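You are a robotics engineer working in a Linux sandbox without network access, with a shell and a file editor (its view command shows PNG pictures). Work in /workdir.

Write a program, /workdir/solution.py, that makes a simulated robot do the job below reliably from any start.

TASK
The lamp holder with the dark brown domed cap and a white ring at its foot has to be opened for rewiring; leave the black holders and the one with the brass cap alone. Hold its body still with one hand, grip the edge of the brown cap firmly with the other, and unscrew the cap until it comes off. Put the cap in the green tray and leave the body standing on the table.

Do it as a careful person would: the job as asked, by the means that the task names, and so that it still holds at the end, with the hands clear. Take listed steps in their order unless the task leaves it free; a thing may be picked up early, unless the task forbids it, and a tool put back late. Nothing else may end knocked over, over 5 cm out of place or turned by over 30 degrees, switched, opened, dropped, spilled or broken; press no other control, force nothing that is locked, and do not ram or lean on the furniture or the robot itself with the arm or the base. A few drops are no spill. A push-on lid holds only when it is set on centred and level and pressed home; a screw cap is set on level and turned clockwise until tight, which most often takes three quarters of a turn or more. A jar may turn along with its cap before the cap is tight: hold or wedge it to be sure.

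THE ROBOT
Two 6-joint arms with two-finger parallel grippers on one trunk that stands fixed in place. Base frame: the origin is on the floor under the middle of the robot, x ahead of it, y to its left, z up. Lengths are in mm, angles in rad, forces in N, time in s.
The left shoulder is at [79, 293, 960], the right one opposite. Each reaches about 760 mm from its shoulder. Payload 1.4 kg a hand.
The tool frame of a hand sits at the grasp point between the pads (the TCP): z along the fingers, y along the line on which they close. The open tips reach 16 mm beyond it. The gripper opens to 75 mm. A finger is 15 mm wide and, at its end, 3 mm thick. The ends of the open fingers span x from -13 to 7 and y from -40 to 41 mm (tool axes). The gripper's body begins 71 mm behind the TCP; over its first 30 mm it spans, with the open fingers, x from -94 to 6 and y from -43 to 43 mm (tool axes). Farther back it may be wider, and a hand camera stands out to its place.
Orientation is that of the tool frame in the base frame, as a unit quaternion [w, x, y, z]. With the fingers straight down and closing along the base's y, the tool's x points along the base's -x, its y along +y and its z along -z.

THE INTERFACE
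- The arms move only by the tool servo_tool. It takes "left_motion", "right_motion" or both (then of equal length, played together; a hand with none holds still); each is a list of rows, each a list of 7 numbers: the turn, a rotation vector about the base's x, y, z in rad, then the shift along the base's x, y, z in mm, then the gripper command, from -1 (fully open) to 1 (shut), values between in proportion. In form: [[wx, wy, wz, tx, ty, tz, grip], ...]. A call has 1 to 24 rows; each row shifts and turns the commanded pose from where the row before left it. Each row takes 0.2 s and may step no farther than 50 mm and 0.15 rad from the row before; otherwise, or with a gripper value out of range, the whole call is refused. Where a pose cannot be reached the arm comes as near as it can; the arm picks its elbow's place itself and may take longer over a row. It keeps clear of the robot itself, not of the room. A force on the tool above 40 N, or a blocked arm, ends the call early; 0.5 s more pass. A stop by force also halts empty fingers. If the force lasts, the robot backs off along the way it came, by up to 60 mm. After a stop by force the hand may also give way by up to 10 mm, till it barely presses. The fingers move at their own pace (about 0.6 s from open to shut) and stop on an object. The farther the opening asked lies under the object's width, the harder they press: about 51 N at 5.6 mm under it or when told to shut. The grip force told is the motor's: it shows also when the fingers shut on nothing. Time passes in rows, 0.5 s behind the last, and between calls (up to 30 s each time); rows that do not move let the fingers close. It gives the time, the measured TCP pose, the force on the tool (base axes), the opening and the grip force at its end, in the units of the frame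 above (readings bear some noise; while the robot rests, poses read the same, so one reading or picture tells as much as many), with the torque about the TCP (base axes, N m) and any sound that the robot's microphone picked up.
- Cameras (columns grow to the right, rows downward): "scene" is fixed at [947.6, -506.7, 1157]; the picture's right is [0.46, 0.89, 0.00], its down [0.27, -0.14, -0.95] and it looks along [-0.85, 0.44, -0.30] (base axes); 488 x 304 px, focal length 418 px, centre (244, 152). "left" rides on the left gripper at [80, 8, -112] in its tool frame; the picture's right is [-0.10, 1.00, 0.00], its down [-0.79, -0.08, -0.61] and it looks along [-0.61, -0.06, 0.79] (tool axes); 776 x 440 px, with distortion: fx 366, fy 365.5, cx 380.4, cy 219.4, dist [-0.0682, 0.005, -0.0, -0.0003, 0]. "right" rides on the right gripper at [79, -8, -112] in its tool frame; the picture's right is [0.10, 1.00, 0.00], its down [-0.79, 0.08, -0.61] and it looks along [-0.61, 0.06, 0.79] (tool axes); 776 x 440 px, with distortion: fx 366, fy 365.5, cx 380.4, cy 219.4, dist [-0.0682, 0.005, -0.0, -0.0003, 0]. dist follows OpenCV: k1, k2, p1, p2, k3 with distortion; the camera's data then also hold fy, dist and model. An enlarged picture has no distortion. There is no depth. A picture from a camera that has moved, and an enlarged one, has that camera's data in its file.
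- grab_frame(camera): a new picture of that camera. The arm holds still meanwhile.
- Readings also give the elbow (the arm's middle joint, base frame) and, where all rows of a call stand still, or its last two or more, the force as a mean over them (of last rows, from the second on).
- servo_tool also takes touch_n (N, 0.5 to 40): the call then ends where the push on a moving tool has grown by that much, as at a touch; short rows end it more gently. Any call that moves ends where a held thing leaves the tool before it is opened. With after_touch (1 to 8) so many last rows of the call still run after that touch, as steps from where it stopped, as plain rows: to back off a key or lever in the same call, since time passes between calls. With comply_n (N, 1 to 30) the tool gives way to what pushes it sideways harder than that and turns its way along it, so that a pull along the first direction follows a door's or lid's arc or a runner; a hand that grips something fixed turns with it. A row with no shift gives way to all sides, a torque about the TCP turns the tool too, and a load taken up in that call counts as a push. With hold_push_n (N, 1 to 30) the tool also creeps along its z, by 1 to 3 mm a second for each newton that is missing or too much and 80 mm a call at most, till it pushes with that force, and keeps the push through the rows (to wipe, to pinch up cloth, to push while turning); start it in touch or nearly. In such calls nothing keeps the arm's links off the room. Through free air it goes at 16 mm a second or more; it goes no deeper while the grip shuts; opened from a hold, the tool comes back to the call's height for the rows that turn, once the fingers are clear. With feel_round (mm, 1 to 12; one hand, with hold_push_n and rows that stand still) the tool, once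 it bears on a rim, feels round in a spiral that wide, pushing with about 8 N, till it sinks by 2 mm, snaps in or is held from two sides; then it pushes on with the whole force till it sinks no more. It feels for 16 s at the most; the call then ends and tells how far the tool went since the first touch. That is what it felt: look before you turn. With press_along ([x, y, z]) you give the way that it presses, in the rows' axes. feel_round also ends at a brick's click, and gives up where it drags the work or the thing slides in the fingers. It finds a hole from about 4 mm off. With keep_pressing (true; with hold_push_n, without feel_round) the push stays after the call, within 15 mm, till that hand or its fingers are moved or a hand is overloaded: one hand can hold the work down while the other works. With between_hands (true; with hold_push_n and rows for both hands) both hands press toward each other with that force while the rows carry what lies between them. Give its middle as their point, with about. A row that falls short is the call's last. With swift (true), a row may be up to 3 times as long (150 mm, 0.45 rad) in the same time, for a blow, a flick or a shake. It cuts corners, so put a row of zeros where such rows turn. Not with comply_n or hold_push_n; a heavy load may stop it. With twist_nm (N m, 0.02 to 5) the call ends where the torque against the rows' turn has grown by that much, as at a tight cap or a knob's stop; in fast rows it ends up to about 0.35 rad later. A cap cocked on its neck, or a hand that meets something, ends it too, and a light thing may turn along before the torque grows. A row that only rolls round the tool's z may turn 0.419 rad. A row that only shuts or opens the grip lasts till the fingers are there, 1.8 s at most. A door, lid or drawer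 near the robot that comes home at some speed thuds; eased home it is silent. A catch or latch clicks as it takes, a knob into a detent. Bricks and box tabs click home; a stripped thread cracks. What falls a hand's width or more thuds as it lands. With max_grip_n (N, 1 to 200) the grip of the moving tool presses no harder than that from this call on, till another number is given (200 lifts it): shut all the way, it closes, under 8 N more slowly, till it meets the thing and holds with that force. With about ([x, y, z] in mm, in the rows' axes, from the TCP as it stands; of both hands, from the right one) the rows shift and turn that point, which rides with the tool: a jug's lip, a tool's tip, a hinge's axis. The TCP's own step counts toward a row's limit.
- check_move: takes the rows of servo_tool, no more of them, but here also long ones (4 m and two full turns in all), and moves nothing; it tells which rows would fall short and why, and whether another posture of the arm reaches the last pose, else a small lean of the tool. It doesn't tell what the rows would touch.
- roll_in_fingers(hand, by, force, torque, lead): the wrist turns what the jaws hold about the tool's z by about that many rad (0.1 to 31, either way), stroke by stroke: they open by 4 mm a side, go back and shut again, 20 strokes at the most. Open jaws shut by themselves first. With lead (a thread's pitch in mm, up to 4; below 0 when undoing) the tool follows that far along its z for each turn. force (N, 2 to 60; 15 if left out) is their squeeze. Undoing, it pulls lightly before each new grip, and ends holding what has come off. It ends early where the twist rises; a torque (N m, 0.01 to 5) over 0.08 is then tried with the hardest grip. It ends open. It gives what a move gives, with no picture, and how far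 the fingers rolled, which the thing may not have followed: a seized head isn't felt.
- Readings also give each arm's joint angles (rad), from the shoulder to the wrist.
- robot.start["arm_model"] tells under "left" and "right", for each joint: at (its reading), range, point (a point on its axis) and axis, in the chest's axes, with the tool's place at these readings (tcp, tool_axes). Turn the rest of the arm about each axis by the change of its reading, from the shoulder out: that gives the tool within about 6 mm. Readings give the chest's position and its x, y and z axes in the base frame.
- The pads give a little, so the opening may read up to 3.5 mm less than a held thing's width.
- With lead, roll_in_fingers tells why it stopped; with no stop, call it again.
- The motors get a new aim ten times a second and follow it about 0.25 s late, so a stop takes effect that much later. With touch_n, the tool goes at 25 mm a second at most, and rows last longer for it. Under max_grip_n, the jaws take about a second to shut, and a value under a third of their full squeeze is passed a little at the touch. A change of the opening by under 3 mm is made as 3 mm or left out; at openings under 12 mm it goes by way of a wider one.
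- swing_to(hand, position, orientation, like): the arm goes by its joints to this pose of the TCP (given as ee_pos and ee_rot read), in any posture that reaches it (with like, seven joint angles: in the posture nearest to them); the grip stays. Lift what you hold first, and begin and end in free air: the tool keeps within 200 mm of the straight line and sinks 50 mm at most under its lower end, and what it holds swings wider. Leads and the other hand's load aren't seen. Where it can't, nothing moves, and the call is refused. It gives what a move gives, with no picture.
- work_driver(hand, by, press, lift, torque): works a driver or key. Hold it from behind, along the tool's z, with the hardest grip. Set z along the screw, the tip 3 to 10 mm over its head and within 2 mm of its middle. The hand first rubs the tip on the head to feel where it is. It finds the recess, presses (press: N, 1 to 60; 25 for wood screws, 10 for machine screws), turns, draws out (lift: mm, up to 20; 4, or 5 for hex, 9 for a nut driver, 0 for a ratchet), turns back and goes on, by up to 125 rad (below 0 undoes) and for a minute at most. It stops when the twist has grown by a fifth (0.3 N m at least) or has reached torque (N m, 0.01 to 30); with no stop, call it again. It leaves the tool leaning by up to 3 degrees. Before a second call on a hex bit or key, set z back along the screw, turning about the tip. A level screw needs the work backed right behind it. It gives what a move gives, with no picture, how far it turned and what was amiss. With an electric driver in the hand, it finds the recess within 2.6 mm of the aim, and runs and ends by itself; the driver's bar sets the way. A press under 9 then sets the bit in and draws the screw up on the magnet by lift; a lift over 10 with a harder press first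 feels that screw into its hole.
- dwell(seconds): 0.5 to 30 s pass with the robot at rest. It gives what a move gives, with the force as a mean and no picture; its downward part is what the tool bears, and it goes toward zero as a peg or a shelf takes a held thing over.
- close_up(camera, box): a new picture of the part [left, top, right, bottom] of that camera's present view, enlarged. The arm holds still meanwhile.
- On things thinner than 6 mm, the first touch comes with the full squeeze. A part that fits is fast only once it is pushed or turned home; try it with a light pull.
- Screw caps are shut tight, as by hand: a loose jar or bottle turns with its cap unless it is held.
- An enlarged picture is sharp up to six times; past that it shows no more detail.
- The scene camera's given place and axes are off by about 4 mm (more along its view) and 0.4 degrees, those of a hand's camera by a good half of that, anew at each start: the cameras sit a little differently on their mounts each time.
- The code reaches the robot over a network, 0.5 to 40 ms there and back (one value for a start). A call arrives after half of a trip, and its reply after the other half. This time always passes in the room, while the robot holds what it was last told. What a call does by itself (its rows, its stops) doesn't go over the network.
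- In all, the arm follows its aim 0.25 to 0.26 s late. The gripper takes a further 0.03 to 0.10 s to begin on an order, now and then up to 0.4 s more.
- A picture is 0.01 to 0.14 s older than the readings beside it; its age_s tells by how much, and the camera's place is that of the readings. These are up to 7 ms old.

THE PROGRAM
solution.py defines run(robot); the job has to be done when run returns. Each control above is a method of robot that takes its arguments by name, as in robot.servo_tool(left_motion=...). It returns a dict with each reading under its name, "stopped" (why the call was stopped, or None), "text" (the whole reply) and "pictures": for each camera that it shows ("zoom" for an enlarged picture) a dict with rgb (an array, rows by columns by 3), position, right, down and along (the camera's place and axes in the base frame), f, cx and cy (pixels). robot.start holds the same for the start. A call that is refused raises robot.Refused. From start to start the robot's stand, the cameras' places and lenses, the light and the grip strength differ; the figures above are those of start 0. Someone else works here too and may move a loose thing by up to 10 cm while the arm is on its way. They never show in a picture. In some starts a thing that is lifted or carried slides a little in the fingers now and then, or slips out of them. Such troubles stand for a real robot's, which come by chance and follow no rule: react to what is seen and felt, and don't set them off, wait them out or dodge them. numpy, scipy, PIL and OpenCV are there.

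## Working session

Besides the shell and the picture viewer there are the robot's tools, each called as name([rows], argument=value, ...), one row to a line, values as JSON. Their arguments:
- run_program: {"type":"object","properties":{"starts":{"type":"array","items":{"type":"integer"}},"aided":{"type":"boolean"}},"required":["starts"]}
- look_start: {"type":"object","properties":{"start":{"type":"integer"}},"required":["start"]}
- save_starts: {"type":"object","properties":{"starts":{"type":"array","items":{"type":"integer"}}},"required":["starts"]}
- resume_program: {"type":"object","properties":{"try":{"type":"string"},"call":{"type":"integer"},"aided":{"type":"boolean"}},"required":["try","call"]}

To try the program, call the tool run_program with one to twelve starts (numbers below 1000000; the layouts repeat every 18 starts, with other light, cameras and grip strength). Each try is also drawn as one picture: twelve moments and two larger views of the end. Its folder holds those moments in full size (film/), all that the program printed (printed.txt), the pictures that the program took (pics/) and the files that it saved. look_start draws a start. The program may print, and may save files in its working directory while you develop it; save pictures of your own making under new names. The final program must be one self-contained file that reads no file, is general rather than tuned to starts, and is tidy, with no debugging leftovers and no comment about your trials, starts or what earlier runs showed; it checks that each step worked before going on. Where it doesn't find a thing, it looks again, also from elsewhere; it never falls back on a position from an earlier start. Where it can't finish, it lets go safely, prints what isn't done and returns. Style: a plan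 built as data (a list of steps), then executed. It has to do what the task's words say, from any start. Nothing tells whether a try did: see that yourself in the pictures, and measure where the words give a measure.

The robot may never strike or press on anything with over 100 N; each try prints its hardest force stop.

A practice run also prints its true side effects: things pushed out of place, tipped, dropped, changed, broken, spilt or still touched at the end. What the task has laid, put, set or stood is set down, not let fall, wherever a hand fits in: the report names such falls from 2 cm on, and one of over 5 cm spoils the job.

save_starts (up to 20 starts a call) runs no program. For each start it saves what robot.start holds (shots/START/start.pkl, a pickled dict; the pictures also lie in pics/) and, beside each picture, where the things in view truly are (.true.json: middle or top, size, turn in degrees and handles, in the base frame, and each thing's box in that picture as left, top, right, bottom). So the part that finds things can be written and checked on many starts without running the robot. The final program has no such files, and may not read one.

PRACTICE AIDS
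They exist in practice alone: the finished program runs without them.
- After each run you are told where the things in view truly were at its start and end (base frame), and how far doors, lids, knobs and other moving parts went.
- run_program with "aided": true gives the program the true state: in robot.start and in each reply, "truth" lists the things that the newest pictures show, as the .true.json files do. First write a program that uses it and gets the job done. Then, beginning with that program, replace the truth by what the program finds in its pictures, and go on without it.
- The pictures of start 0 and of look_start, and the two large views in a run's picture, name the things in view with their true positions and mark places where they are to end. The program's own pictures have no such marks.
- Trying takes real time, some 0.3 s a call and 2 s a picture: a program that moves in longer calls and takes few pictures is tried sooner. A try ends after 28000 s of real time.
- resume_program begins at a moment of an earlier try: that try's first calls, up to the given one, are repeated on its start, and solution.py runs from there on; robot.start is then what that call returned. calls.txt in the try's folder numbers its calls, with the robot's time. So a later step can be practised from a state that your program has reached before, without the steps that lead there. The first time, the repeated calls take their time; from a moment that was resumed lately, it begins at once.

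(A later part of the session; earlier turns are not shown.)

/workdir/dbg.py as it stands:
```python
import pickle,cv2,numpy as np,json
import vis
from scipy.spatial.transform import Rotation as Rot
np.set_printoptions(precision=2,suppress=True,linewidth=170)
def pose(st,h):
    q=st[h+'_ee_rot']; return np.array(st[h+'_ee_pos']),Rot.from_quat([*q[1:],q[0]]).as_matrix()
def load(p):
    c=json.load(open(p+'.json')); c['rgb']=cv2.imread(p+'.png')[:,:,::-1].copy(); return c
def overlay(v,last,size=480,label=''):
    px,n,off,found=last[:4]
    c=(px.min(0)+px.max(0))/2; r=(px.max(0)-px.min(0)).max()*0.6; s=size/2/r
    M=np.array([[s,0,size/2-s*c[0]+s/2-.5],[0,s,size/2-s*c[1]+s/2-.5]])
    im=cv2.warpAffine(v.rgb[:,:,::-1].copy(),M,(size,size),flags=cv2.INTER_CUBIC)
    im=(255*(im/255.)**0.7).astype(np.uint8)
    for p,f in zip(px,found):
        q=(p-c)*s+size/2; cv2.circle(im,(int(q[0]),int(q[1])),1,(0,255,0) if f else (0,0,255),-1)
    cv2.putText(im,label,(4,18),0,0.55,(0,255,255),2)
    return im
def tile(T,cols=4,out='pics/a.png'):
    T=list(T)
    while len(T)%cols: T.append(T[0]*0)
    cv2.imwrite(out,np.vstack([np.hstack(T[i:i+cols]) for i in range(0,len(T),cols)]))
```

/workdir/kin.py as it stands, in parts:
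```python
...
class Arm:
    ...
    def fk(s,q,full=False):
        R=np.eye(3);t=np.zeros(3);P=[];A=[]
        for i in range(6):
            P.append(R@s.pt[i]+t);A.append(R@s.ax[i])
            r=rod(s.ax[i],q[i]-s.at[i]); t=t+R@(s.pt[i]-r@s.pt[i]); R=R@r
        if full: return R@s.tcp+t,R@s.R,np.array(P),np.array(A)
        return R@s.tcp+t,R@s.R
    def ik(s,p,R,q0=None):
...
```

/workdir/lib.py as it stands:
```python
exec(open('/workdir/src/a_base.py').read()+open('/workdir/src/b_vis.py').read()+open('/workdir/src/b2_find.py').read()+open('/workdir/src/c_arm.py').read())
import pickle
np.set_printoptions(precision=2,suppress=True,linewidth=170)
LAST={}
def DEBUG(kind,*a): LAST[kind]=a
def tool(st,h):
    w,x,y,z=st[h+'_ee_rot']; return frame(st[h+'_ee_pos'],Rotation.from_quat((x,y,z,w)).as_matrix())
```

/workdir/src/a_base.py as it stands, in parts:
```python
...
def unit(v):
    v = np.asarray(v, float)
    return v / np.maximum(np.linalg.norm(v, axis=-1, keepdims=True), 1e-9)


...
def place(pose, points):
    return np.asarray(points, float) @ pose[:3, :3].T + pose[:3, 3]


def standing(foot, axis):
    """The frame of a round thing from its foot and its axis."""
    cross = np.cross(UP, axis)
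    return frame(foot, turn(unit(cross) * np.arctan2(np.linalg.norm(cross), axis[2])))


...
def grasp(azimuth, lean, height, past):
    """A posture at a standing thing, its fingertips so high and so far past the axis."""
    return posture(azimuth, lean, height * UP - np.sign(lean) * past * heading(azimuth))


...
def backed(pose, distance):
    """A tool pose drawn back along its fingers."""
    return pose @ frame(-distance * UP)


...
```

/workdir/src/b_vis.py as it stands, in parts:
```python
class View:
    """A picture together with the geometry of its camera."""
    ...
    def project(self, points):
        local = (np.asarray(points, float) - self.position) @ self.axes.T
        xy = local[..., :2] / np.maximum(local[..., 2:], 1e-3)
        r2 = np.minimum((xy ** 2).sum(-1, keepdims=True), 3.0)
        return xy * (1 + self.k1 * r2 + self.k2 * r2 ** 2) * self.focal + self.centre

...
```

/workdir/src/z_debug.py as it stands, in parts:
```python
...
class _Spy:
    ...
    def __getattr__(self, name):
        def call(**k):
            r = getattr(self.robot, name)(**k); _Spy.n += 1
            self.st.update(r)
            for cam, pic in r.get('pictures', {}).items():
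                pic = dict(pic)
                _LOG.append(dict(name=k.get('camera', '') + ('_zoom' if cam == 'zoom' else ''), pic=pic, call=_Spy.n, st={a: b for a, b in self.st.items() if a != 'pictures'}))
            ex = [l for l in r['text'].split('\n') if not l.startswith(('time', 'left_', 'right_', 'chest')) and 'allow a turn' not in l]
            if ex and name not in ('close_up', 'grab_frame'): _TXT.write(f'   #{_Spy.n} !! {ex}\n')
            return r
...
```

run_program(starts=[0,2,3,4,5,6])

```text
start 0: the program ran to its end; ended at 304 s after 274 calls; force stops 0; side effects: none; picture: runs/013_start0/film.png
truly, at the start (base frame, mm): brown lamp holder middle [470.0, -40.0, 780.0], turned 180.0 degrees; sorting tray middle [370.0, 140.0, 774.0], turned 180.0 degrees; sorting tray middle [528.0, 110.0, 774.0], turned 179.0 degrees; brown lamp holder cap middle [470.0, -40.0, 805.0], turned 180.0 degrees; kitchen scale tare button middle [502.0, -295.0, 779.0], slid to -0.0 (shut 0.0, open 2.0); screwdriver middle [495.0, 449.0, 768.0], turned 0.0 degrees; lot two bulb carton flap middle [735.0, 304.0, 783.0], turned to 0.0 degrees (shut 0.0, open 170.0); kitchen scale middle [588.0, -240.0, 769.0], turned -90.0 degrees
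truly, at the end (base frame, mm): brown lamp holder middle [383.0, -131.0, 780.0], turned 168.0 degrees; brown lamp holder cap middle [383.0, -131.0, 805.0], turned 168.0 degrees; sorting tray middle [370.0, 140.0, 774.0], turned 180.0 degrees; kitchen scale tare button middle [502.0, -295.0, 779.0], slid to -0.0 (shut 0.0, open 2.0); sorting tray middle [528.0, 110.0, 774.0], turned 179.0 degrees; kitchen scale middle [588.0, -240.0, 769.0], turned -90.0 degrees
truly, parts that move: kitchen scale tare button slides from 0 (shut) to 2 (open) mm: -0 at the start, -0 to -0 on the way, -0 at the end; lot two bulb carton flap turns from 0 (shut) to 170 (open) degrees: 0 at the start, 0 to 0 on the way, 0 at the end
Could not unscrew the cap: the holder is not where it was seen
Could not unscrew the cap: the holder is not where it was seen
Could not unscrew the cap: the holder is not where it was seen
Could not unscrew the cap: the holder is not where it was seen
Could not hold the body: the holding fingers do not get down to the foot
Not done: hold the body; unscrew the cap; lay the cap in the green tray; let go of the body; stand the body back in its place; take the hands away

start 2: the program ran to its end; ended at 328 s after 330 calls; force stops 0; side effects: none; picture: runs/013_start2/film.png
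truly, at the start (base frame, mm): brown lamp holder middle [520.0, -90.0, 780.0], turned 180.0 degrees; sorting tray middle [420.0, 90.0, 774.0], turned 180.0 degrees; sorting tray middle [578.0, 60.0, 774.0], turned 179.0 degrees; brown lamp holder cap middle [520.0, -90.0, 805.0], turned 180.0 degrees; kitchen scale tare button middle [552.0, -345.0, 779.0], slid to -0.0 (shut 0.0, open 2.0); screwdriver middle [545.0, 399.0, 768.0], turned 0.0 degrees
truly, at the end (base frame, mm): brown lamp holder middle [525.0, -89.0, 780.0], turned -176.0 degrees; sorting tray middle [424.0, 87.0, 774.0], turned -180.0 degrees; brown lamp holder cap middle [433.0, 82.0, 776.0], turned 34.0 degrees; kitchen scale tare button middle [552.0, -345.0, 779.0], slid to -0.0 (shut 0.0, open 2.0); screwdriver middle [545.0, 399.0, 768.0], turned 0.0 degrees; sorting tray middle [578.0, 60.0, 774.0], turned 179.0 degrees; kitchen scale middle [638.0, -290.0, 769.0], turned -90.0 degrees
truly, parts that move: kitchen scale tare button slides from 0 (shut) to 2 (open) mm: -0 at the start, -0 to -0 on the way, -0 at the end; lot two bulb carton flap turns from 0 (shut) to 170 (open) degrees: 0 at the start, 0 to 0 on the way, 0 at the end; lot one bulb carton flap turns from 0 (shut) to 170 (open) degrees: 0 at the start, 0 to 0 on the way, 0 at the end
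Could not hold the body: the holding fingers do not get down to the foot
Done.

start 3: the program ran to its end; ended at 358 s after 348 calls; force stops 0; side effects: none; picture: runs/013_start3/film.png
truly, at the start (base frame, mm): brown lamp holder middle [470.0, -40.0, 780.0], turned 180.0 degrees; brown lamp holder cap middle [470.0, -40.0, 805.0], turned 180.0 degrees; sorting tray middle [370.0, 140.0, 774.0], turned 180.0 degrees; kitchen scale tare button middle [502.0, -295.0, 779.0], slid to -0.0 (shut 0.0, open 2.0); kitchen scale middle [588.0, -240.0, 769.0], turned -90.0 degrees; sorting tray middle [528.0, 110.0, 774.0], turned 179.0 degrees
truly, at the end (base frame, mm): brown lamp holder middle [471.0, -41.0, 780.0], turned -177.0 degrees; sorting tray middle [377.0, 135.0, 774.0], turned -180.0 degrees; brown lamp holder cap middle [382.0, 125.0, 776.0], turned 24.0 degrees; kitchen scale tare button middle [502.0, -295.0, 779.0], slid to -0.0 (shut 0.0, open 2.0); sorting tray middle [528.0, 110.0, 774.0], turned 179.0 degrees; kitchen scale middle [588.0, -240.0, 769.0], turned -90.0 degrees; screwdriver middle [495.0, 449.0, 768.0], turned 0.0 degrees
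truly, parts that move: kitchen scale tare button slides from 0 (shut) to 2 (open) mm: -0 at the start, -0 to -0 on the way, -0 at the end; lot two bulb carton flap turns from 0 (shut) to 170 (open) degrees: 0 at the start, 0 to 0 on the way, 0 at the end; lot one bulb carton flap turns from 0 (shut) to 170 (open) degrees: 0 at the start, 0 to 0 on the way, 0 at the end
Could not hold the body: the holding fingers do not get down to the foot
Could not hold the body: the holding fingers do not get down to the foot
Done.

start 4: the program ran to its end; ended at 403 s after 404 calls; force stops 1, the hardest at 320 N; side effects: brown holder/cap tipped; picture: runs/013_start4/film.png
truly, at the start (base frame, mm): brown lamp holder middle [420.0, -90.0, 780.0], turned 180.0 degrees; sorting tray middle [320.0, 90.0, 774.0], turned 180.0 degrees; sorting tray middle [478.0, 60.0, 774.0], turned 179.0 degrees; kitchen scale tare button middle [452.0, -345.0, 779.0], slid to -0.0 (shut 0.0, open 2.0); brown lamp holder cap middle [420.0, -90.0, 805.0], turned 180.0 degrees; screwdriver middle [445.0, 399.0, 768.0], turned 0.0 degrees; lot two bulb carton flap middle [685.0, 254.0, 783.0], turned to 0.0 degrees (shut 0.0, open 170.0); bulb carton middle [686.0, 295.0, 785.0], turned 178.0 degrees; kitchen scale middle [538.0, -290.0, 769.0], turned -90.0 degrees; lot one bulb carton flap middle [735.0, 255.0, 783.0], turned to 0.0 degrees (shut 0.0, open 170.0); sooty fuse middle [479.0, 555.0, 767.0], turned 180.0 degrees; bulb carton middle [736.0, 296.0, 785.0], turned 179.0 degrees
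truly, at the end (base frame, mm): 
truly, parts that move: kitchen scale tare button slides from 0 (shut) to 2 (open) mm: -0 at the start, -0 to -0 on the way, -0 at the end; lot two bulb carton flap turns from 0 (shut) to 170 (open) degrees: 0 at the start, 0 to 0 on the way, 0 at the end; lot one bulb carton flap turns from 0 (shut) to 170 (open) degrees: 0 at the start, 0 to 0 on the way, 0 at the end
Could not stand the holder where both hands fit: the right hand does not get to its aim
Could not hold the body: the holder is not where it was seen
Could not hold the body: the holding fingers do not get down to the foot
Could not hold the body: the holding fingers do not get down to the foot
Could not lay the cap in the green tray: the left hand was stopped: stopped in row 7 (left hand): the held thing left the tool; the commanded pose is now the measured one
Not done: lay the cap in the green tray; let go of the body; stand the body back in its place; take the hands away

start 5: the program ran to its end; ended at 276 s after 246 calls; force stops 0; side effects: none; picture: runs/013_start5/film.png
truly, at the start (base frame, mm): brown lamp holder middle [520.0, -90.0, 780.0], turned 180.0 degrees; sorting tray middle [420.0, 90.0, 774.0], turned 180.0 degrees; sorting tray middle [578.0, 60.0, 774.0], turned 179.0 degrees; brown lamp holder cap middle [520.0, -90.0, 805.0], turned 180.0 degrees; kitchen scale tare button middle [552.0, -345.0, 779.0], slid to -0.0 (shut 0.0, open 2.0); screwdriver middle [545.0, 399.0, 768.0], turned 0.0 degrees; kitchen scale middle [638.0, -290.0, 769.0], turned -90.0 degrees
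truly, at the end (base frame, mm): brown lamp holder middle [414.0, -193.0, 780.0], turned 173.0 degrees; brown lamp holder cap middle [414.0, -193.0, 805.0], turned 173.0 degrees; sorting tray middle [420.0, 90.0, 774.0], turned 180.0 degrees; kitchen scale tare button middle [552.0, -345.0, 779.0], slid to -0.0 (shut 0.0, open 2.0); screwdriver middle [545.0, 399.0, 768.0], turned 0.0 degrees; sorting tray middle [578.0, 60.0, 774.0], turned 179.0 degrees; kitchen scale middle [638.0, -290.0, 769.0], turned -90.0 degrees
truly, parts that move: kitchen scale tare button slides from 0 (shut) to 2 (open) mm: -0 at the start, -0 to -0 on the way, -0 at the end; lot two bulb carton flap turns from 0 (shut) to 170 (open) degrees: 0 at the start, 0 to 0 on the way, 0 at the end
Could not unscrew the cap: the holder is not where it was seen
Could not unscrew the cap: the holder is not where it was seen
Could not unscrew the cap: the holder is not where it was seen
Could not unscrew the cap: the holder is not where it was seen
Could not hold the body: the holding fingers do not get down to the foot
Not done: hold the body; unscrew the cap; lay the cap in the green tray; let go of the body; stand the body back in its place; take the hands away

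start 6: the program ran to its end; ended at 282 s after 283 calls; force stops 0; side effects: none; picture: runs/013_start6/film.png
truly, at the start (base frame, mm): brown lamp holder middle [470.0, -40.0, 780.0], turned 180.0 degrees; sorting tray middle [370.0, 140.0, 774.0], turned 180.0 degrees; sorting tray middle [528.0, 110.0, 774.0], turned 179.0 degrees; brown lamp holder cap middle [470.0, -40.0, 805.0], turned 180.0 degrees; kitchen scale tare button middle [502.0, -295.0, 779.0], slid to -0.0 (shut 0.0, open 2.0); screwdriver middle [495.0, 449.0, 768.0], turned 0.0 degrees; kitchen scale middle [588.0, -240.0, 769.0], turned -90.0 degrees; lot two bulb carton flap middle [735.0, 304.0, 783.0], turned to 0.0 degrees (shut 0.0, open 170.0)
truly, at the end (base frame, mm): brown lamp holder middle [471.0, -41.0, 780.0], turned 180.0 degrees; sorting tray middle [372.0, 138.0, 774.0], turned 180.0 degrees; brown lamp holder cap middle [384.0, 133.0, 776.0], turned 24.0 degrees; kitchen scale tare button middle [502.0, -295.0, 779.0], slid to -0.0 (shut 0.0, open 2.0); sorting tray middle [528.0, 110.0, 774.0], turned 179.0 degrees; kitchen scale middle [588.0, -240.0, 769.0], turned -90.0 degrees
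truly, parts that move: kitchen scale tare button slides from 0 (shut) to 2 (open) mm: -0 at the start, -0 to -0 on the way, -0 at the end; lot two bulb carton flap turns from 0 (shut) to 170 (open) degrees: 0 at the start, 0 to 0 on the way, 0 at the end; lot one bulb carton flap turns from 0 (shut) to 170 (open) degrees: 0 at the start, 0 to 0 on the way, 0 at the end
Done.
```

```bash
cd /workdir; grep -n 'TROUBLE\|!!\|====\|tip in holder \[.*\]$' runs/013_start4/trace.txt | grep -v stroke | cut -c1-260; echo; sed -n '/==== stand the holder/,/TROUBLE/p' runs/013_start4/trace.txt | head -24 | cut -c1-170; echo; sed -n '/==== lay/,$p' runs/013_start4/trace.txt | cut -c1-200
```

```text
1:[-1] ==== check the hand cameras
8:[1] ==== find the green tray
14:[3] ==== find the brown holder
20:[6] ==== stand the holder where both hands fit
36:   #43 !! ["right hand out of reach, approached as far as the arm can: row 3 (row 3: the arm would meet the robot's body; short by 7.0 mm and 0.0 rad)"]
38:[11] TROUBLE the right hand does not get to its aim
40:   #45 !! ['stops so far: 1, the hardest at 320 N', 'stopped in row 3 (right hand): the force on the tool passed its limit at 320 N (the readings are from after the stop); the commanded pose is now the measured one']
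41:[11] ==== find the brown holder
42:   #46 !! ['stops so far: 1, the hardest at 320 N']
43:   #47 !! ['stops so far: 1, the hardest at 320 N']
48:   #50 !! ['stops so far: 1, the hardest at 320 N']
50:[14] ==== stand the holder where both hands fit
52:[14] ==== hold the body
53:   #52 !! ['stops so far: 1, the hardest at 320 N']
54:   #53 !! ['stops so far: 1, the hardest at 320 N']
57:   #55 !! ['stops so far: 1, the hardest at 320 N']
59:   #56 !! ['stops so far: 1, the hardest at 320 N']
63:   #59 !! ['stops so far: 1, the hardest at 320 N']
66:   #61 !! ['stops so far: 1, the hardest at 320 N']
68:   #62 !! ['stops so far: 1, the hardest at 320 N']
71:   #64 !! ['stops so far: 1, the hardest at 320 N']
74:   #66 !! ['stops so far: 1, the hardest at 320 N']
76:   #67 !! ['stops so far: 1, the hardest at 320 N']
78:   #68 !! ['stops so far: 1, the hardest at 320 N']
80:   #69 !! ['stops so far: 1, the hardest at 320 N']
82:   #70 !! ['stops so far: 1, the hardest at 320 N']
84:   #71 !! ['stops so far: 1, the hardest at 320 N']
86:   #72 !! ['stops so far: 1, the hardest at 320 N']
88:[21] tip in holder [-0.9  4.4  8.5]
89:   #74 !! ['stops so far: 1, the hardest at 320 N']
90:   #75 !! ['stops so far: 1, the hardest at 320 N']
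92:[22] TROUBLE the holder is not where it was seen
93:   #77 !! ['stops so far: 1, the hardest at 320 N']
94:   #78 !! ['stops so far: 1, the hardest at 320 N']
96:   #79 !! ['stops so far: 1, the hardest at 320 N']
98:   #80 !! ['stops so far: 1, the hardest at 320 N']
100:   #81 !! ['stops so far: 1, the hardest at 320 N']
102:   #82 !! ['stops so far: 1, the hardest at 320 N']
104:   #83 !! ['stops so far: 1, the hardest at 320 N']
105:   #84 !! ['stops so far: 1, the hardest at 320 N']
106:   #85 !! ['stops so far: 1, the hardest at 320 N']
108:   #86 !! ['stops so far: 1, the hardest at 320 N']
110:   #87 !! ['stops so far: 1, the hardest at 320 N']
112:[22] ==== find the brown holder
113:   #88 !! ['stops so far: 1, the hardest at 320 N']
114:   #89 !! ['stops so far: 1, the hardest at 320 N']
119:   #92 !! ['stops so far: 1, the hardest at 320 N']
121:[25] ==== stand the holder where both hands fit
123:[25] ==== hold the body
124:   #94 !! ['stops so far: 1, the hardest at 320 N']
125:   #95 !! ['stops so far: 1, the hardest at 320 N']
128:   #97 !! ['stops so far: 1, the hardest at 320 N']
130:   #98 !! ['stops so far: 1, the hardest at 320 N']
134:   #101 !! ['stops so far: 1, the hardest at 320 N']
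137:   #103 !! ['stops so far: 1, the hardest at 320 N']
140:   #105 !! ['stops so far: 1, the hardest at 320 N']
143:   #107 !! ['stops so far: 1, the hardest at 320 N']
145:   #108 !! ['stops so far: 1, the hardest at 320 N']
147:   #109 !! ['stops so far: 1, the hardest at 320 N']
149:   #110 !! ['stops so far: 1, the hardest at 320 N']
151:   #111 !! ['stops so far: 1, the hardest at 320 N']
153:[32] tip in holder [-2.1  4.5 18.8]
154:[32] TROUBLE the holding fingers do not get down to the foot
155:   #113 !! ['stops so far: 1, the hardest at 320 N']
156:   #114 !! ['stops so far: 1, the hardest at 320 N']
158:   #115 !! ['stops so far: 1, the hardest at 320 N']
160:   #116 !! ['stops so far: 1, the hardest at 320 N']
162:   #117 !! ['stops so far: 1, the hardest at 320 N']
163:   #118 !! ['stops so far: 1, the hardest at 320 N']
165:   #119 !! ['stops so far: 1, the hardest at 320 N']
167:   #120 !! ['stops so far: 1, the hardest at 320 N']
169:[32] ==== find the brown holder
170:   #121 !! ['stops so far: 1, the hardest at 320 N']
171:   #122 !! ['stops so far: 1, the hardest at 320 N']
176:   #125 !! ['stops so far: 1, the hardest at 320 N']
178:[35] ==== stand the holder where both hands fit
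180:[35] ==== hold the body
181:   #127 !! ['stops so far: 1, the hardest at 320 N']
182:   #128 !! ['stops so far: 1, the hardest at 320 N']
185:   #130 !! ['stops so far: 1, the hardest at 320 N']
187:   #131 !! ['stops so far: 1, the hardest at 320 N']
191:   #134 !! ['stops so far: 1, the hardest at 320 N']
194:   #136 !! ['stops so far: 1, the hardest at 320 N']
197:   #138 !! ['stops so far: 1, the hardest at 320 N']
200:   #140 !! ['stops so far: 1, the hardest at 320 N']
202:   #141 !! ['stops so far: 1, the hardest at 320 N']
204:   #142 !! ['stops so far: 1, the hardest at 320 N']
206:   #143 !! ['stops so far: 1, the hardest at 320 N']
208:   #144 !! ['stops so far: 1, the hardest at 320 N']
210:   #145 !! ['stops so far: 1, the hardest at 320 N']
212:[42] tip in holder [ 3.3  4.1 18.7]
213:[42] TROUBLE the holding fingers do not get down to the foot
214:   #147 !! ['stops so far: 1, the hardest at 320 N']
215:   #148 !! ['stops so far: 1, the hardest at 320 N']
217:   #149 !! ['stops so far: 1, the hardest at 320 N']
219:   #150 !! ['stops so far: 1, the hardest at 320 N']
221:   #151 !! ['stops so far: 1, the hardest at 320 N']
222:   #152 !! ['stops so far: 1, the hardest at 320 N']
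224:   #153 !! ['stops so far: 1, the hardest at 320 N']
226:   #154 !! ['stops so far: 1, the hardest at 320 N']
228:[42] ==== find the brown holder
229:   #155 !! ['stops so far: 1, the hardest at 320 N']
230:   #156 !! ['stops so far: 1, the hardest at 320 N']
235:   #159 !! ['stops so far: 1, the hardest at 320 N']
237:[45] ==== stand the holder where both hands fit
239:[45] ==== hold the body
240:   #161 !! ['stops so far: 1, the hardest at 320 N']
241:   #162 !! ['stops so far: 1, the hardest at 320 N']
244:   #164 !! ['stops so far: 1, the hardest at 320 N']
246:   #165 !! ['stops so far: 1, the hardest at 320 N']
250:   #168 !! ['stops so far: 1, the hardest at 320 N']
253:   #170 !! ['stops so far: 1, the hardest at 320 N']
256:   #172 !! ['stops so far: 1, the hardest at 320 N']
258:   #173 !! ['stops so far: 1, the hardest at 320 N']
261:   #175 !! ['stops so far: 1, the hardest at 320 N']
263:   #176 !! ['stops so far: 1, the hardest at 320 N']
265:   #177 !! ['stops so far: 1, the hardest at 320 N']
267:   #178 !! ['stops so far: 1, the hardest at 320 N']
269:   #179 !! ['stops so far: 1, the hardest at 320 N']
271:   #180 !! ['stops so far: 1, the hardest at 320 N']
273:   #181 !! ['stops so far: 1, the hardest at 320 N']
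275:[52] tip in holder [0.4 4.1 8.1]
276:   #183 !! ['stops so far: 1, the hardest at 320 N']
277:   #184 !! ['stops so far: 1, the hardest at 320 N']
279:   #186 !! ['stops so far: 1, the hardest at 320 N']
280:[53] ==== unscrew the cap
281:   #187 !! ['stops so far: 1, the hardest at 320 N']
284:   #189 !! ['stops so far: 1, the hardest at 320 N']
287:   #191 !! ['stops so far: 1, the hardest at 320 N']
290:   #193 !! ['stops so far: 1, the hardest at 320 N']
293:   #195 !! ['stops so far: 1, the hardest at 320 N']
295:   #196 !! ['stops so far: 1, the hardest at 320 N']
298:   #198 !! ['stops so far: 1, the hardest at 320 N']
299:   #199 !! ['stops so far: 1, the hardest at 320 N']
301:   #200 !! ['stops so far: 1, the hardest at 320 N']
303:   #201 !! ['stops so far: 1, the hardest at 320 N']
306:   #203 !! ['stops so far: 1, the hardest at 320 N']
309:   #205 !! ['stops so far: 1, the hardest at 320 N']
311:   #206 !! ['stops so far: 1, the hardest at 320 N']
313:   #207 !! ['stops so far: 1, the hardest at 320 N']
316:   #208 !! ['stops so far: 1, the hardest at 320 N']
317:   #209 !! ['stops so far: 1, the hardest at 320 N']
318:   #210 !! ['stops so far: 1, the hardest at 320 N']
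320:   #211 !! ['stops so far: 1, the hardest at 320 N']
322:   #213 !! ['stops so far: 1, the hardest at 320 N']
326:   #215 !! ['stops so far: 1, the hardest at 320 N']
327:   #216 !! ['stops so far: 1, the hardest at 320 N']
328:   #217 !! ['stops so far: 1, the hardest at 320 N']
330:   #218 !! ['stops so far: 1, the hardest at 320 N']
332:   #220 !! ['stops so far: 1, the hardest at 320 N']
336:   #222 !! ['stops so far: 1, the hardest at 320 N']
337:   #223 !! ['stops so far: 1, the hardest at 320 N']
338:   #224 !! ['stops so far: 1, the hardest at 320 N']
340:   #225 !! ['stops so far: 1, the hardest at 320 N']
342:   #227 !! ['stops so far: 1, the hardest at 320 N']
346:   #229 !! ['stops so far: 1, the hardest at 320 N']
347:   #230 !! ['stops so far: 1, the hardest at 320 N']
348:   #231 !! ['stops so far: 1, the hardest at 320 N']
350:   #232 !! ['stops so far: 1, the hardest at 320 N']
352:   #234 !! ['stops so far: 1, the hardest at 320 N']
355:   #236 !! ['stops so far: 1, the hardest at 320 N']
357:   #237 !! ['stops so far: 1, the hardest at 320 N']
359:   #238 !! ['stops so far: 1, the hardest at 320 N']
362:   #239 !! ['stops so far: 1, the hardest at 320 N']
363:   #240 !! ['stops so far: 1, the hardest at 320 N']
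364:   #241 !! ['stops so far: 1, the hardest at 320 N']
366:   #242 !! ['stops so far: 1, the hardest at 320 N']
368:   #244 !! ['stops so far: 1, the hardest at 320 N']
372:   #246 !! ['stops so far: 1, the hardest at 320 N']
373:   #247 !! ['stops so far: 1, the hardest at 320 N']
374:   #248 !! ['stops so far: 1, the hardest at 320 N']
376:   #249 !! ['stops so far: 1, the hardest at 320 N']
378:   #251 !! ['stops so far: 1, the hardest at 320 N']
381:   #253 !! ['stops so far: 1, the hardest at 320 N']
384:   #254 !! ['stops so far: 1, the hardest at 320 N']
385:   #255 !! ['stops so far: 1, the hardest at 320 N']
386:   #256 !! ['stops so far: 1, the hardest at 320 N']
388:   #257 !! ['stops so far: 1, the hardest at 320 N']
391:   #258 !! ['stops so far: 1, the hardest at 320 N']
393:   #259 !! ['stops so far: 1, the hardest at 320 N']
395:   #261 !! ['stops so far: 1, the hardest at 320 N']
398:   #263 !! ['stops so far: 1, the hardest at 320 N']
401:   #264 !! ['stops so far: 1, the hardest at 320 N']
402:   #265 !! ['stops so far: 1, the hardest at 320 N']
403:   #266 !! ['stops so far: 1, the hardest at 320 N']
405:   #267 !! ['stops so far: 1, the hardest at 320 N']
408:   #268 !! ['stops so far: 1, the hardest at 320 N']
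410:   #269 !! ['stops so far: 1, the hardest at 320 N']
412:   #271 !! ['stops so far: 1, the hardest at 320 N']
416:   #273 !! ['stops so far: 1, the hardest at 320 N']
417:   #274 !! ['stops so far: 1, the hardest at 320 N']
418:   #275 !! ['stops so far: 1, the hardest at 320 N']
420:   #276 !! ['stops so far: 1, the hardest at 320 N']
423:   #277 !! ['stops so far: 1, the hardest at 320 N']
425:   #278 !! ['stops so far: 1, the hardest at 320 N']
427:   #280 !! ['stops so far: 1, the hardest at 320 N']
431:   #282 !! ['stops so far: 1, the hardest at 320 N']
432:   #283 !! ['stops so far: 1, the hardest at 320 N']
433:   #284 !! ['stops so far: 1, the hardest at 320 N']
435:   #285 !! ['stops so far: 1, the hardest at 320 N']
438:   #286 !! ['stops so far: 1, the hardest at 320 N']
440:   #287 !! ['stops so far: 1, the hardest at 320 N']
442:   #289 !! ['stops so far: 1, the hardest at 320 N']
445:   #291 !! ['stops so far: 1, the hardest at 320 N']
447:   #292 !! ['stops so far: 1, the hardest at 320 N']
449:   #293 !! ['stops so far: 1, the hardest at 320 N']
452:   #294 !! ['stops so far: 1, the hardest at 320 N']
453:   #295 !! ['stops so far: 1, the hardest at 320 N']
454:   #296 !! ['stops so far: 1, the hardest at 320 N']
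456:   #297 !! ['stops so far: 1, the hardest at 320 N']
459:   #298 !! ['stops so far: 1, the hardest at 320 N']
461:   #299 !! ['stops so far: 1, the hardest at 320 N']
463:   #301 !! ['stops so far: 1, the hardest at 320 N']
466:   #303 !! ['stops so far: 1, the hardest at 320 N']
468:   #304 !! ['stops so far: 1, the hardest at 320 N']
470:   #305 !! ['stops so far: 1, the hardest at 320 N']
473:   #306 !! ['stops so far: 1, the hardest at 320 N']
474:   #307 !! ['stops so far: 1, the hardest at 320 N']
475:   #308 !! ['stops so far: 1, the hardest at 320 N']
477:   #309 !! ['stops so far: 1, the hardest at 320 N']
480:   #310 !! ['stops so far: 1, the hardest at 320 N']
482:   #311 !! ['stops so far: 1, the hardest at 320 N']
484:   #313 !! ['stops so far: 1, the hardest at 320 N']
487:   #315 !! ['stops so far: 1, the hardest at 320 N']
489:   #316 !! ['stops so far: 1, the hardest at 320 N']
491:   #317 !! ['stops so far: 1, the hardest at 320 N']
494:   #318 !! ['stops so far: 1, the hardest at 320 N']
495:   #319 !! ['stops so far: 1, the hardest at 320 N']
496:   #320 !! ['stops so far: 1, the hardest at 320 N']
498:   #321 !! ['stops so far: 1, the hardest at 320 N']
501:   #322 !! ['stops so far: 1, the hardest at 320 N']
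503:   #323 !! ['stops so far: 1, the hardest at 320 N']
505:   #325 !! ['stops so far: 1, the hardest at 320 N']
508:   #327 !! ['stops so far: 1, the hardest at 320 N']
510:   #328 !! ['stops so far: 1, the hardest at 320 N']
512:   #329 !! ['stops so far: 1, the hardest at 320 N']
515:   #330 !! ['stops so far: 1, the hardest at 320 N']
516:   #331 !! ['stops so far: 1, the hardest at 320 N']
517:   #332 !! ['stops so far: 1, the hardest at 320 N']
519:   #333 !! ['stops so far: 1, the hardest at 320 N']
522:   #334 !! ['stops so far: 1, the hardest at 320 N']
524:   #335 !! ['stops so far: 1, the hardest at 320 N']
526:   #337 !! ['stops so far: 1, the hardest at 320 N']
529:   #339 !! ['stops so far: 1, the hardest at 320 N']
531:   #340 !! ['stops so far: 1, the hardest at 320 N']
533:   #341 !! ['stops so far: 1, the hardest at 320 N']
536:   #342 !! ['stops so far: 1, the hardest at 320 N']
537:   #343 !! ['stops so far: 1, the hardest at 320 N']
538:   #344 !! ['stops so far: 1, the hardest at 320 N']
540:   #345 !! ['stops so far: 1, the hardest at 320 N']
543:   #346 !! ['stops so far: 1, the hardest at 320 N']
545:   #347 !! ['stops so far: 1, the hardest at 320 N']
547:   #349 !! ['stops so far: 1, the hardest at 320 N']
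550:   #351 !! ['stops so far: 1, the hardest at 320 N']
552:   #352 !! ['stops so far: 1, the hardest at 320 N']
554:   #353 !! ['stops so far: 1, the hardest at 320 N']
557:   #354 !! ['stops so far: 1, the hardest at 320 N']
558:   #355 !! ['stops so far: 1, the hardest at 320 N']
559:   #356 !! ['stops so far: 1, the hardest at 320 N']
561:   #357 !! ['stops so far: 1, the hardest at 320 N']
564:   #358 !! ['stops so far: 1, the hardest at 320 N']
566:   #359 !! ['stops so far: 1, the hardest at 320 N']
568:   #361 !! ['stops so far: 1, the hardest at 320 N']
571:   #363 !! ['stops so far: 1, the hardest at 320 N']
573:   #364 !! ['stops so far: 1, the hardest at 320 N']
575:   #365 !! ['stops so far: 1, the hardest at 320 N']
578:   #366 !! ['stops so far: 1, the hardest at 320 N']
579:   #367 !! ['stops so far: 1, the hardest at 320 N']
580:   #368 !! ['stops so far: 1, the hardest at 320 N']
582:   #369 !! ['stops so far: 1, the hardest at 320 N']
585:   #370 !! ['stops so far: 1, the hardest at 320 N']
587:   #371 !! ['stops so far: 1, the hardest at 320 N']
589:   #373 !! ['stops so far: 1, the hardest at 320 N']
592:   #375 !! ['stops so far: 1, the hardest at 320 N']
595:   #376 !! ['stops so far: 1, the hardest at 320 N']
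596:   #377 !! ['stops so far: 1, the hardest at 320 N']
597:   #378 !! ['stops so far: 1, the hardest at 320 N']
599:   #379 !! ['stops so far: 1, the hardest at 320 N']
602:   #380 !! ['stops so far: 1, the hardest at 320 N']
604:   #381 !! ['stops so far: 1, the hardest at 320 N']
606:   #383 !! ['stops so far: 1, the hardest at 320 N']
609:   #385 !! ['stops so far: 1, the hardest at 320 N']
611:   #386 !! ['stops so far: 1, the hardest at 320 N']
613:   #387 !! ['stops so far: 1, the hardest at 320 N']
616:   #388 !! ['stops so far: 1, the hardest at 320 N']
617:   #389 !! ['stops so far: 1, the hardest at 320 N']
618:   #390 !! ['stops so far: 1, the hardest at 320 N']
620:   #391 !! ['stops so far: 1, the hardest at 320 N']
623:   #392 !! ['stops so far: 1, the hardest at 320 N']
626:   #393 !! ['stops so far: 1, the hardest at 320 N']
628:[96] ==== lay the cap in the green tray
629:   #394 !! ['stops so far: 1, the hardest at 320 N', 'stopped in row 7 (left hand): the held thing left the tool; the commanded pose is now the measured one']
630:[96] TROUBLE the left hand was stopped: stopped in row 7 (left hand): the held thing left the tool; the commanded pose is now the measured one
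631:   #395 !! ['stops so far: 1, the hardest at 320 N']
632:   #396 !! ['stops so far: 1, the hardest at 320 N']
634:   #397 !! ['stops so far: 1, the hardest at 320 N']
636:   #398 !! ['stops so far: 1, the hardest at 320 N']
638:   #399 !! ['stops so far: 1, the hardest at 320 N']
640:   #400 !! ['stops so far: 1, the hardest at 320 N']
641:   #401 !! ['stops so far: 1, the hardest at 320 N']
642:   #402 !! ['stops so far: 1, the hardest at 320 N']
644:   #403 !! ['stops so far: 1, the hardest at 320 N']
646:   #404 !! ['stops so far: 1, the hardest at 320 N']

[6] ==== stand the holder where both hands fit
[6] bench (320, -190, -85) merit (np.float64(30.373998349218137), np.float32(40.787598))
   #23 r t23 tip [ 367.1 -115.6  863.5] err [1.3 1.2 2.3] 0.6deg F [1.0, -1.0, 1.8] M [-0.04, 0.1, -0.04] op 55.0
[7] right sees foot [415.5 -83.5 759.6] moved [0.4 2.8 2.4] axis [ 2.  -2.2] lift 0.0 share 0.80
   #25 r t25 tip [390.8 -99.8 823.4] err [ 0.1 -0.6  0.8] 0.4deg F [-2.5, -2.6, 0.1] M [-0.03, 0.06, 0.04] op 55.0
[8] right sees foot [416.2 -85.7 759.9] moved [ 0.7 -2.2  0.3] axis [ 1.5 -2.4] lift 0.0 share 0.84
   #27 r t27 tip [413.8 -86.8 784.8] err [-0.1  1.1 -0.6] 0.2deg F [-3.9, -0.7, 0.9] M [-0.02, 0.04, 0.0] op 55.0
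[9] right sees foot [418.4 -88.7 760.2] moved [ 2.2 -3.   0.3] axis [ 1.3 -2.7] lift 0.0 share 0.78
   #29 r t28 tip [424.  -85.9 773.3] err [ 1.   0.9 -0.9] 0.1deg F [-4.2, -0.9, 2.1] M [-0.02, 0.05, -0.05] op 55.0
   #33 r t32 tip [421.6 -85.4 783.8] err [-3.2 -0.4 -4.4] 0.9deg F [1.4, -0.1, -5.2] M [0.01, -0.11, 0.06] op 33.8
   #34 r t35 tip [ 320.5 -190.2  784. ] err [-4.4 -1.5 -1.1] 0.5deg F [3.6, 1.9, -2.3] M [-0.05, -0.03, -0.04] op 33.8
[10] right sees foot [ 313.2 -192.9  770.5] moved [-0.4  0.2  0.4] axis [ 1.9 -2.4] lift 0.0 share 0.74
   #36 r t36 tip [ 323.4 -188.4  775.9] err [-3.8 -1.1 -1.8] 0.9deg F [-1.8, -1.2, 0.9] M [-0.08, 0.05, 0.04] op 33.8
   #37 r t37 tip [ 321.7 -188.9  773.5] err [-1.7 -0.5  0.6] 0.4deg F [0.0, -1.0, 3.7] M [-0.02, 0.06, 0.02] op 33.8
   #38 r t38 tip [ 326.9 -186.8  773.6] err [3.4 1.6 3.7] 0.8deg F [-2.4, -1.3, 5.0] M [-0.04, 0.1, 0.0] op 33.8
[11] right sees foot [ 320.  -188.8  760. ] moved [ 0.3  0.4 -0.3] axis [ 1.1 -2.7] lift 0.0 share 0.75
   #43 !! ["right hand out of reach, approached as far as the arm can: row 3 (row 3: the arm would meet the robot's body; short by 7.0 mm and 0.0 rad)"]
   #43 r t42 tip [ 310.7 -192.5  793.5] err [ 40.6  23.  -69.9] 0.2deg F [3.9, 1.4, -1.5] M [-0.01, -0.05, -0.02] op 55.0
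[11] TROUBLE the right hand does not get to its aim
[14] ==== stand the holder where both hands fit
[14] bench (310, -190, -85) merit (np.float64(35.74193421283458), np.float32(44.0))
[14] ==== hold the body
   #52 !! ['stops so far: 1, the hardest at 320 N']
   #53 !! ['stops so far: 1, the hardest at 320 N']

[96] ==== lay the cap in the green tray
   #394 !! ['stops so far: 1, the hardest at 320 N', 'stopped in row 7 (left hand): the held thing left the tool; the commanded pose is now the measured one']
[96] TROUBLE the left hand was stopped: stopped in row 7 (left hand): the held thing left the tool; the commanded pose is now the measured one
   #395 !! ['stops so far: 1, the hardest at 320 N']
   #396 !! ['stops so far: 1, the hardest at 320 N']
   #396 l t388 tip [309.4 -61.5 912.8] err [-1.3  0.6  0.3] 0.4deg F [-0.6, -1.1, -1.6] M [-0.06, -0.08, 0.08] op 52.2
   #397 !! ['stops so far: 1, the hardest at 320 N']
   #397 l t389 tip [309.9 -61.5 943.2] err [ 0.5 -0.   0.4] 0.2deg F [-1.8, 1.3, -3.4] M [-0.05, -0.08, 0.01] op 52.2
   #398 !! ['stops so far: 1, the hardest at 320 N']
   #398 l t393 tip [259.6 259.3 973.5] err [-0.4 -0.7 -1.5] 0.8deg F [-0.8, 0.7, -2.8] M [-0.03, -0.03, -0.08] op 52.2
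   #399 !! ['stops so far: 1, the hardest at 320 N']
   #399 r t394 tip [ 326.9 -187.5  776.2] err [0.6 1.1 3.7] 0.5deg F [0.8, -1.1, 0.9] M [-0.39, -0.13, -0.04] op 34.5
   #400 !! ['stops so far: 1, the hardest at 320 N']
   #401 !! ['stops so far: 1, the hardest at 320 N']
   #402 !! ['stops so far: 1, the hardest at 320 N']
   #402 r t398 tip [ 337.6 -257.2  867.8] err [3.  2.9 6. ] 1.3deg F [-0.1, 0.8, -2.0] M [0.04, -0.05, -0.06] op 52.4
   #403 !! ['stops so far: 1, the hardest at 320 N']
   #403 r t399 tip [ 339.3 -254.9  901. ] err [1.7 2.3 3.2] 0.8deg F [-1.2, 0.9, -2.2] M [-0.07, -0.08, 0.02] op 52.4
   #404 !! ['stops so far: 1, the hardest at 320 N']
   #404 r t403 tip [ 263.5 -257.8  980.3] err [3.5 2.2 5.3] 1.3deg F [2.5, 0.0, 2.3] M [0.02, 0.07, -0.03] op 52.4
```

View /workdir/runs/013_start4/film.png

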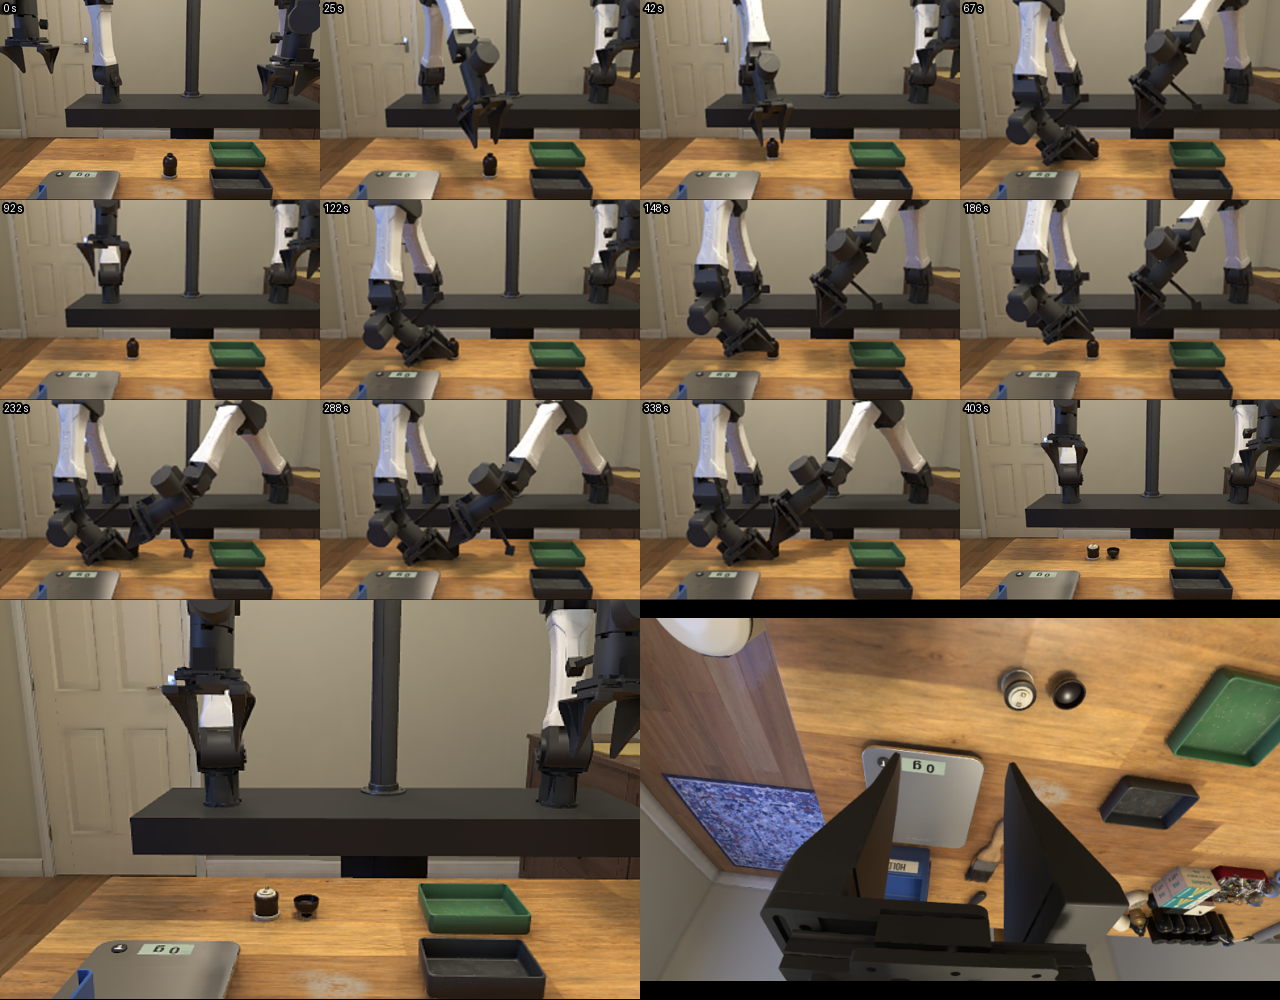

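```bash
cd /workdir && sed -i "s/if not l.startswith(('time', /if not l.startswith(('stops so far', 'time', /" src/z_debug.py; sed -n '43,47p' runs/013_start4/calls.txt | cut -c1-700; python - <<'EOF'
from lib import *
from kin import Arm
L=pickle.load(open('runs/013_start4/log.pkl','rb'))
for i in (11,12): 
    st=L[i]['st']; print(i,L[i]['call'],st['right_joint angles'],st['right_elbow'],st['right_ee_pos'])
A=Arm('right')
print(A.pt, np.degrees(A.rng))
F=standing(np.array([320,-189,760.]),unit([0.02,-0.047,1])); G=F@grasp(23,-35,14,5)
for d in (0,22,44,110):
    p=backed(G,d); q,e,m=A.ik(p[:3,3],p[:3,:3]); t,r,P,Ax=A.fk(q,True)
    print(d,'cam',place(p,(83,-8,-120)),'wrist',P[3],P[4],'elbow',P[2],np.degrees(m))
EOF
grep -h 'out of reach' runs/01[23]*/trace.txt | cut -c1-220
```

```text
43 41.9 s servo_tool
44 42.6 s servo_tool
45 43.6 s servo_tool
46 44.8 s servo_tool
47 47.3 s servo_tool
11 41 [0.361, 0.099, 0.0, 2.707, -0.278, 1.504, -0.009] [103.1, -284.0, 1223.1] [323.1, -189.0, 789.7]
12 48 [0.602, -0.204, 0.0, 1.95, 1.258, 1.667, 0.599] [31.9, -319.1, 1218.8] [232.5, -170.7, 990.5]
[[  59.9 -300.2  918.9]
 [  77.6 -309.5  959.8]
 [  99.2 -320.9 1222.7]
 [ 321.5 -438.1 1244.5]
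 [ 356.6 -456.6 1170.7]
 [ 321.6 -438.6 1135.3]] [[-148.  173.]
 [ -88.  118.]
 [   2.  175.]
 [ -88.   88.]
 [   2.  178.]
 [-118.  118.]]
0 cam [ 199.35 -253.35  840.04] wrist [ 230.23 -235.84 1011.71] [ 300.08 -209.45  973.71] elbow [ 100.96 -284.67 1222.75] [152.31  93.19  19.65  72.54  84.28 117.78]
22 cam [ 188.1  -259.13  858.03] wrist [ 218.89 -241.35 1029.72] [ 288.91 -215.43  991.7 ] elbow [  67.51 -297.37 1223.56] [152.69  85.41  18.45  79.13  84.06 117.46]
44 cam [ 176.84 -264.91  876.03] wrist [ 207.55 -246.81 1047.74] [ 277.75 -221.43 1009.68] elbow [  33.79 -309.62 1219.48] [153.13  77.57  17.92  86.46  83.81 117.11]
110 cam [ 143.08 -282.24  930.03] wrist [ 173.49 -262.91 1101.82] [ 244.34 -239.66 1063.62] elbow [ -52.98 -337.21 1184.42] [154.84  56.28  20.42  65.63  82.84 115.7 ]
   #43 !! ["right hand out of reach, approached as far as the arm can: row 3 (row 3: the arm would meet the robot's body; short by 7.0 mm and 0.0 rad)"]
```

```bash
cd /workdir && sed -n '36,41p' runs/013_start4/trace.txt | cut -c1-170; cat > t18.py <<'EOF'
from lib import *
import sys
from dbg import tile
x0,x1,y,z0,z1=map(float,sys.argv[1:6])
T=[]
for s in (0,3,9,7):
    v=View(pickle.load(open(f'shots/{s}/start.pkl','rb'))['pictures']['scene'])
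    im=cv2.resize((255*(v.rgb[:,:,::-1]/255.)**0.6).astype(np.uint8),None,fx=1.6,fy=1.6,interpolation=cv2.INTER_CUBIC)
    C=np.array([(a,b,c) for a in (x0,x1) for b in (-y,y) for c in (z0,z1)])
    for i in range(8):
        for j in range(i):
            if (C[i]!=C[j]).sum()==1:
                for p in v.project(np.linspace(C[i],C[j],25))*1.6: cv2.circle(im,tuple(p.clip(-999,2000).astype(int)),1,(0,255,0),-1)
    T.append(im)
tile(T,2)
EOF
python t18.py -20 140 400 850 893
```

```text
   #43 !! ["right hand out of reach, approached as far as the arm can: row 3 (row 3: the arm would meet the robot's body; short by 7.0 mm and 0.0 rad)"]
   #43 r t42 tip [ 310.7 -192.5  793.5] err [ 40.6  23.  -69.9] 0.2deg F [3.9, 1.4, -1.5] M [-0.01, -0.05, -0.02] op 55.0
[11] TROUBLE the right hand does not get to its aim
   #44 l t43 tip [262.7 260.7 975.6] err [2.7 0.7 0.6] 0.5deg F [3.2, -0.3, 1.6] M [0.02, 0.04, -0.03] op 75.0
   #45 !! ['stops so far: 1, the hardest at 320 N', 'stopped in row 3 (right hand): the force on the tool passed its limit at 320 N (the readings are from after the stop)
[11] ==== find the brown holder
```

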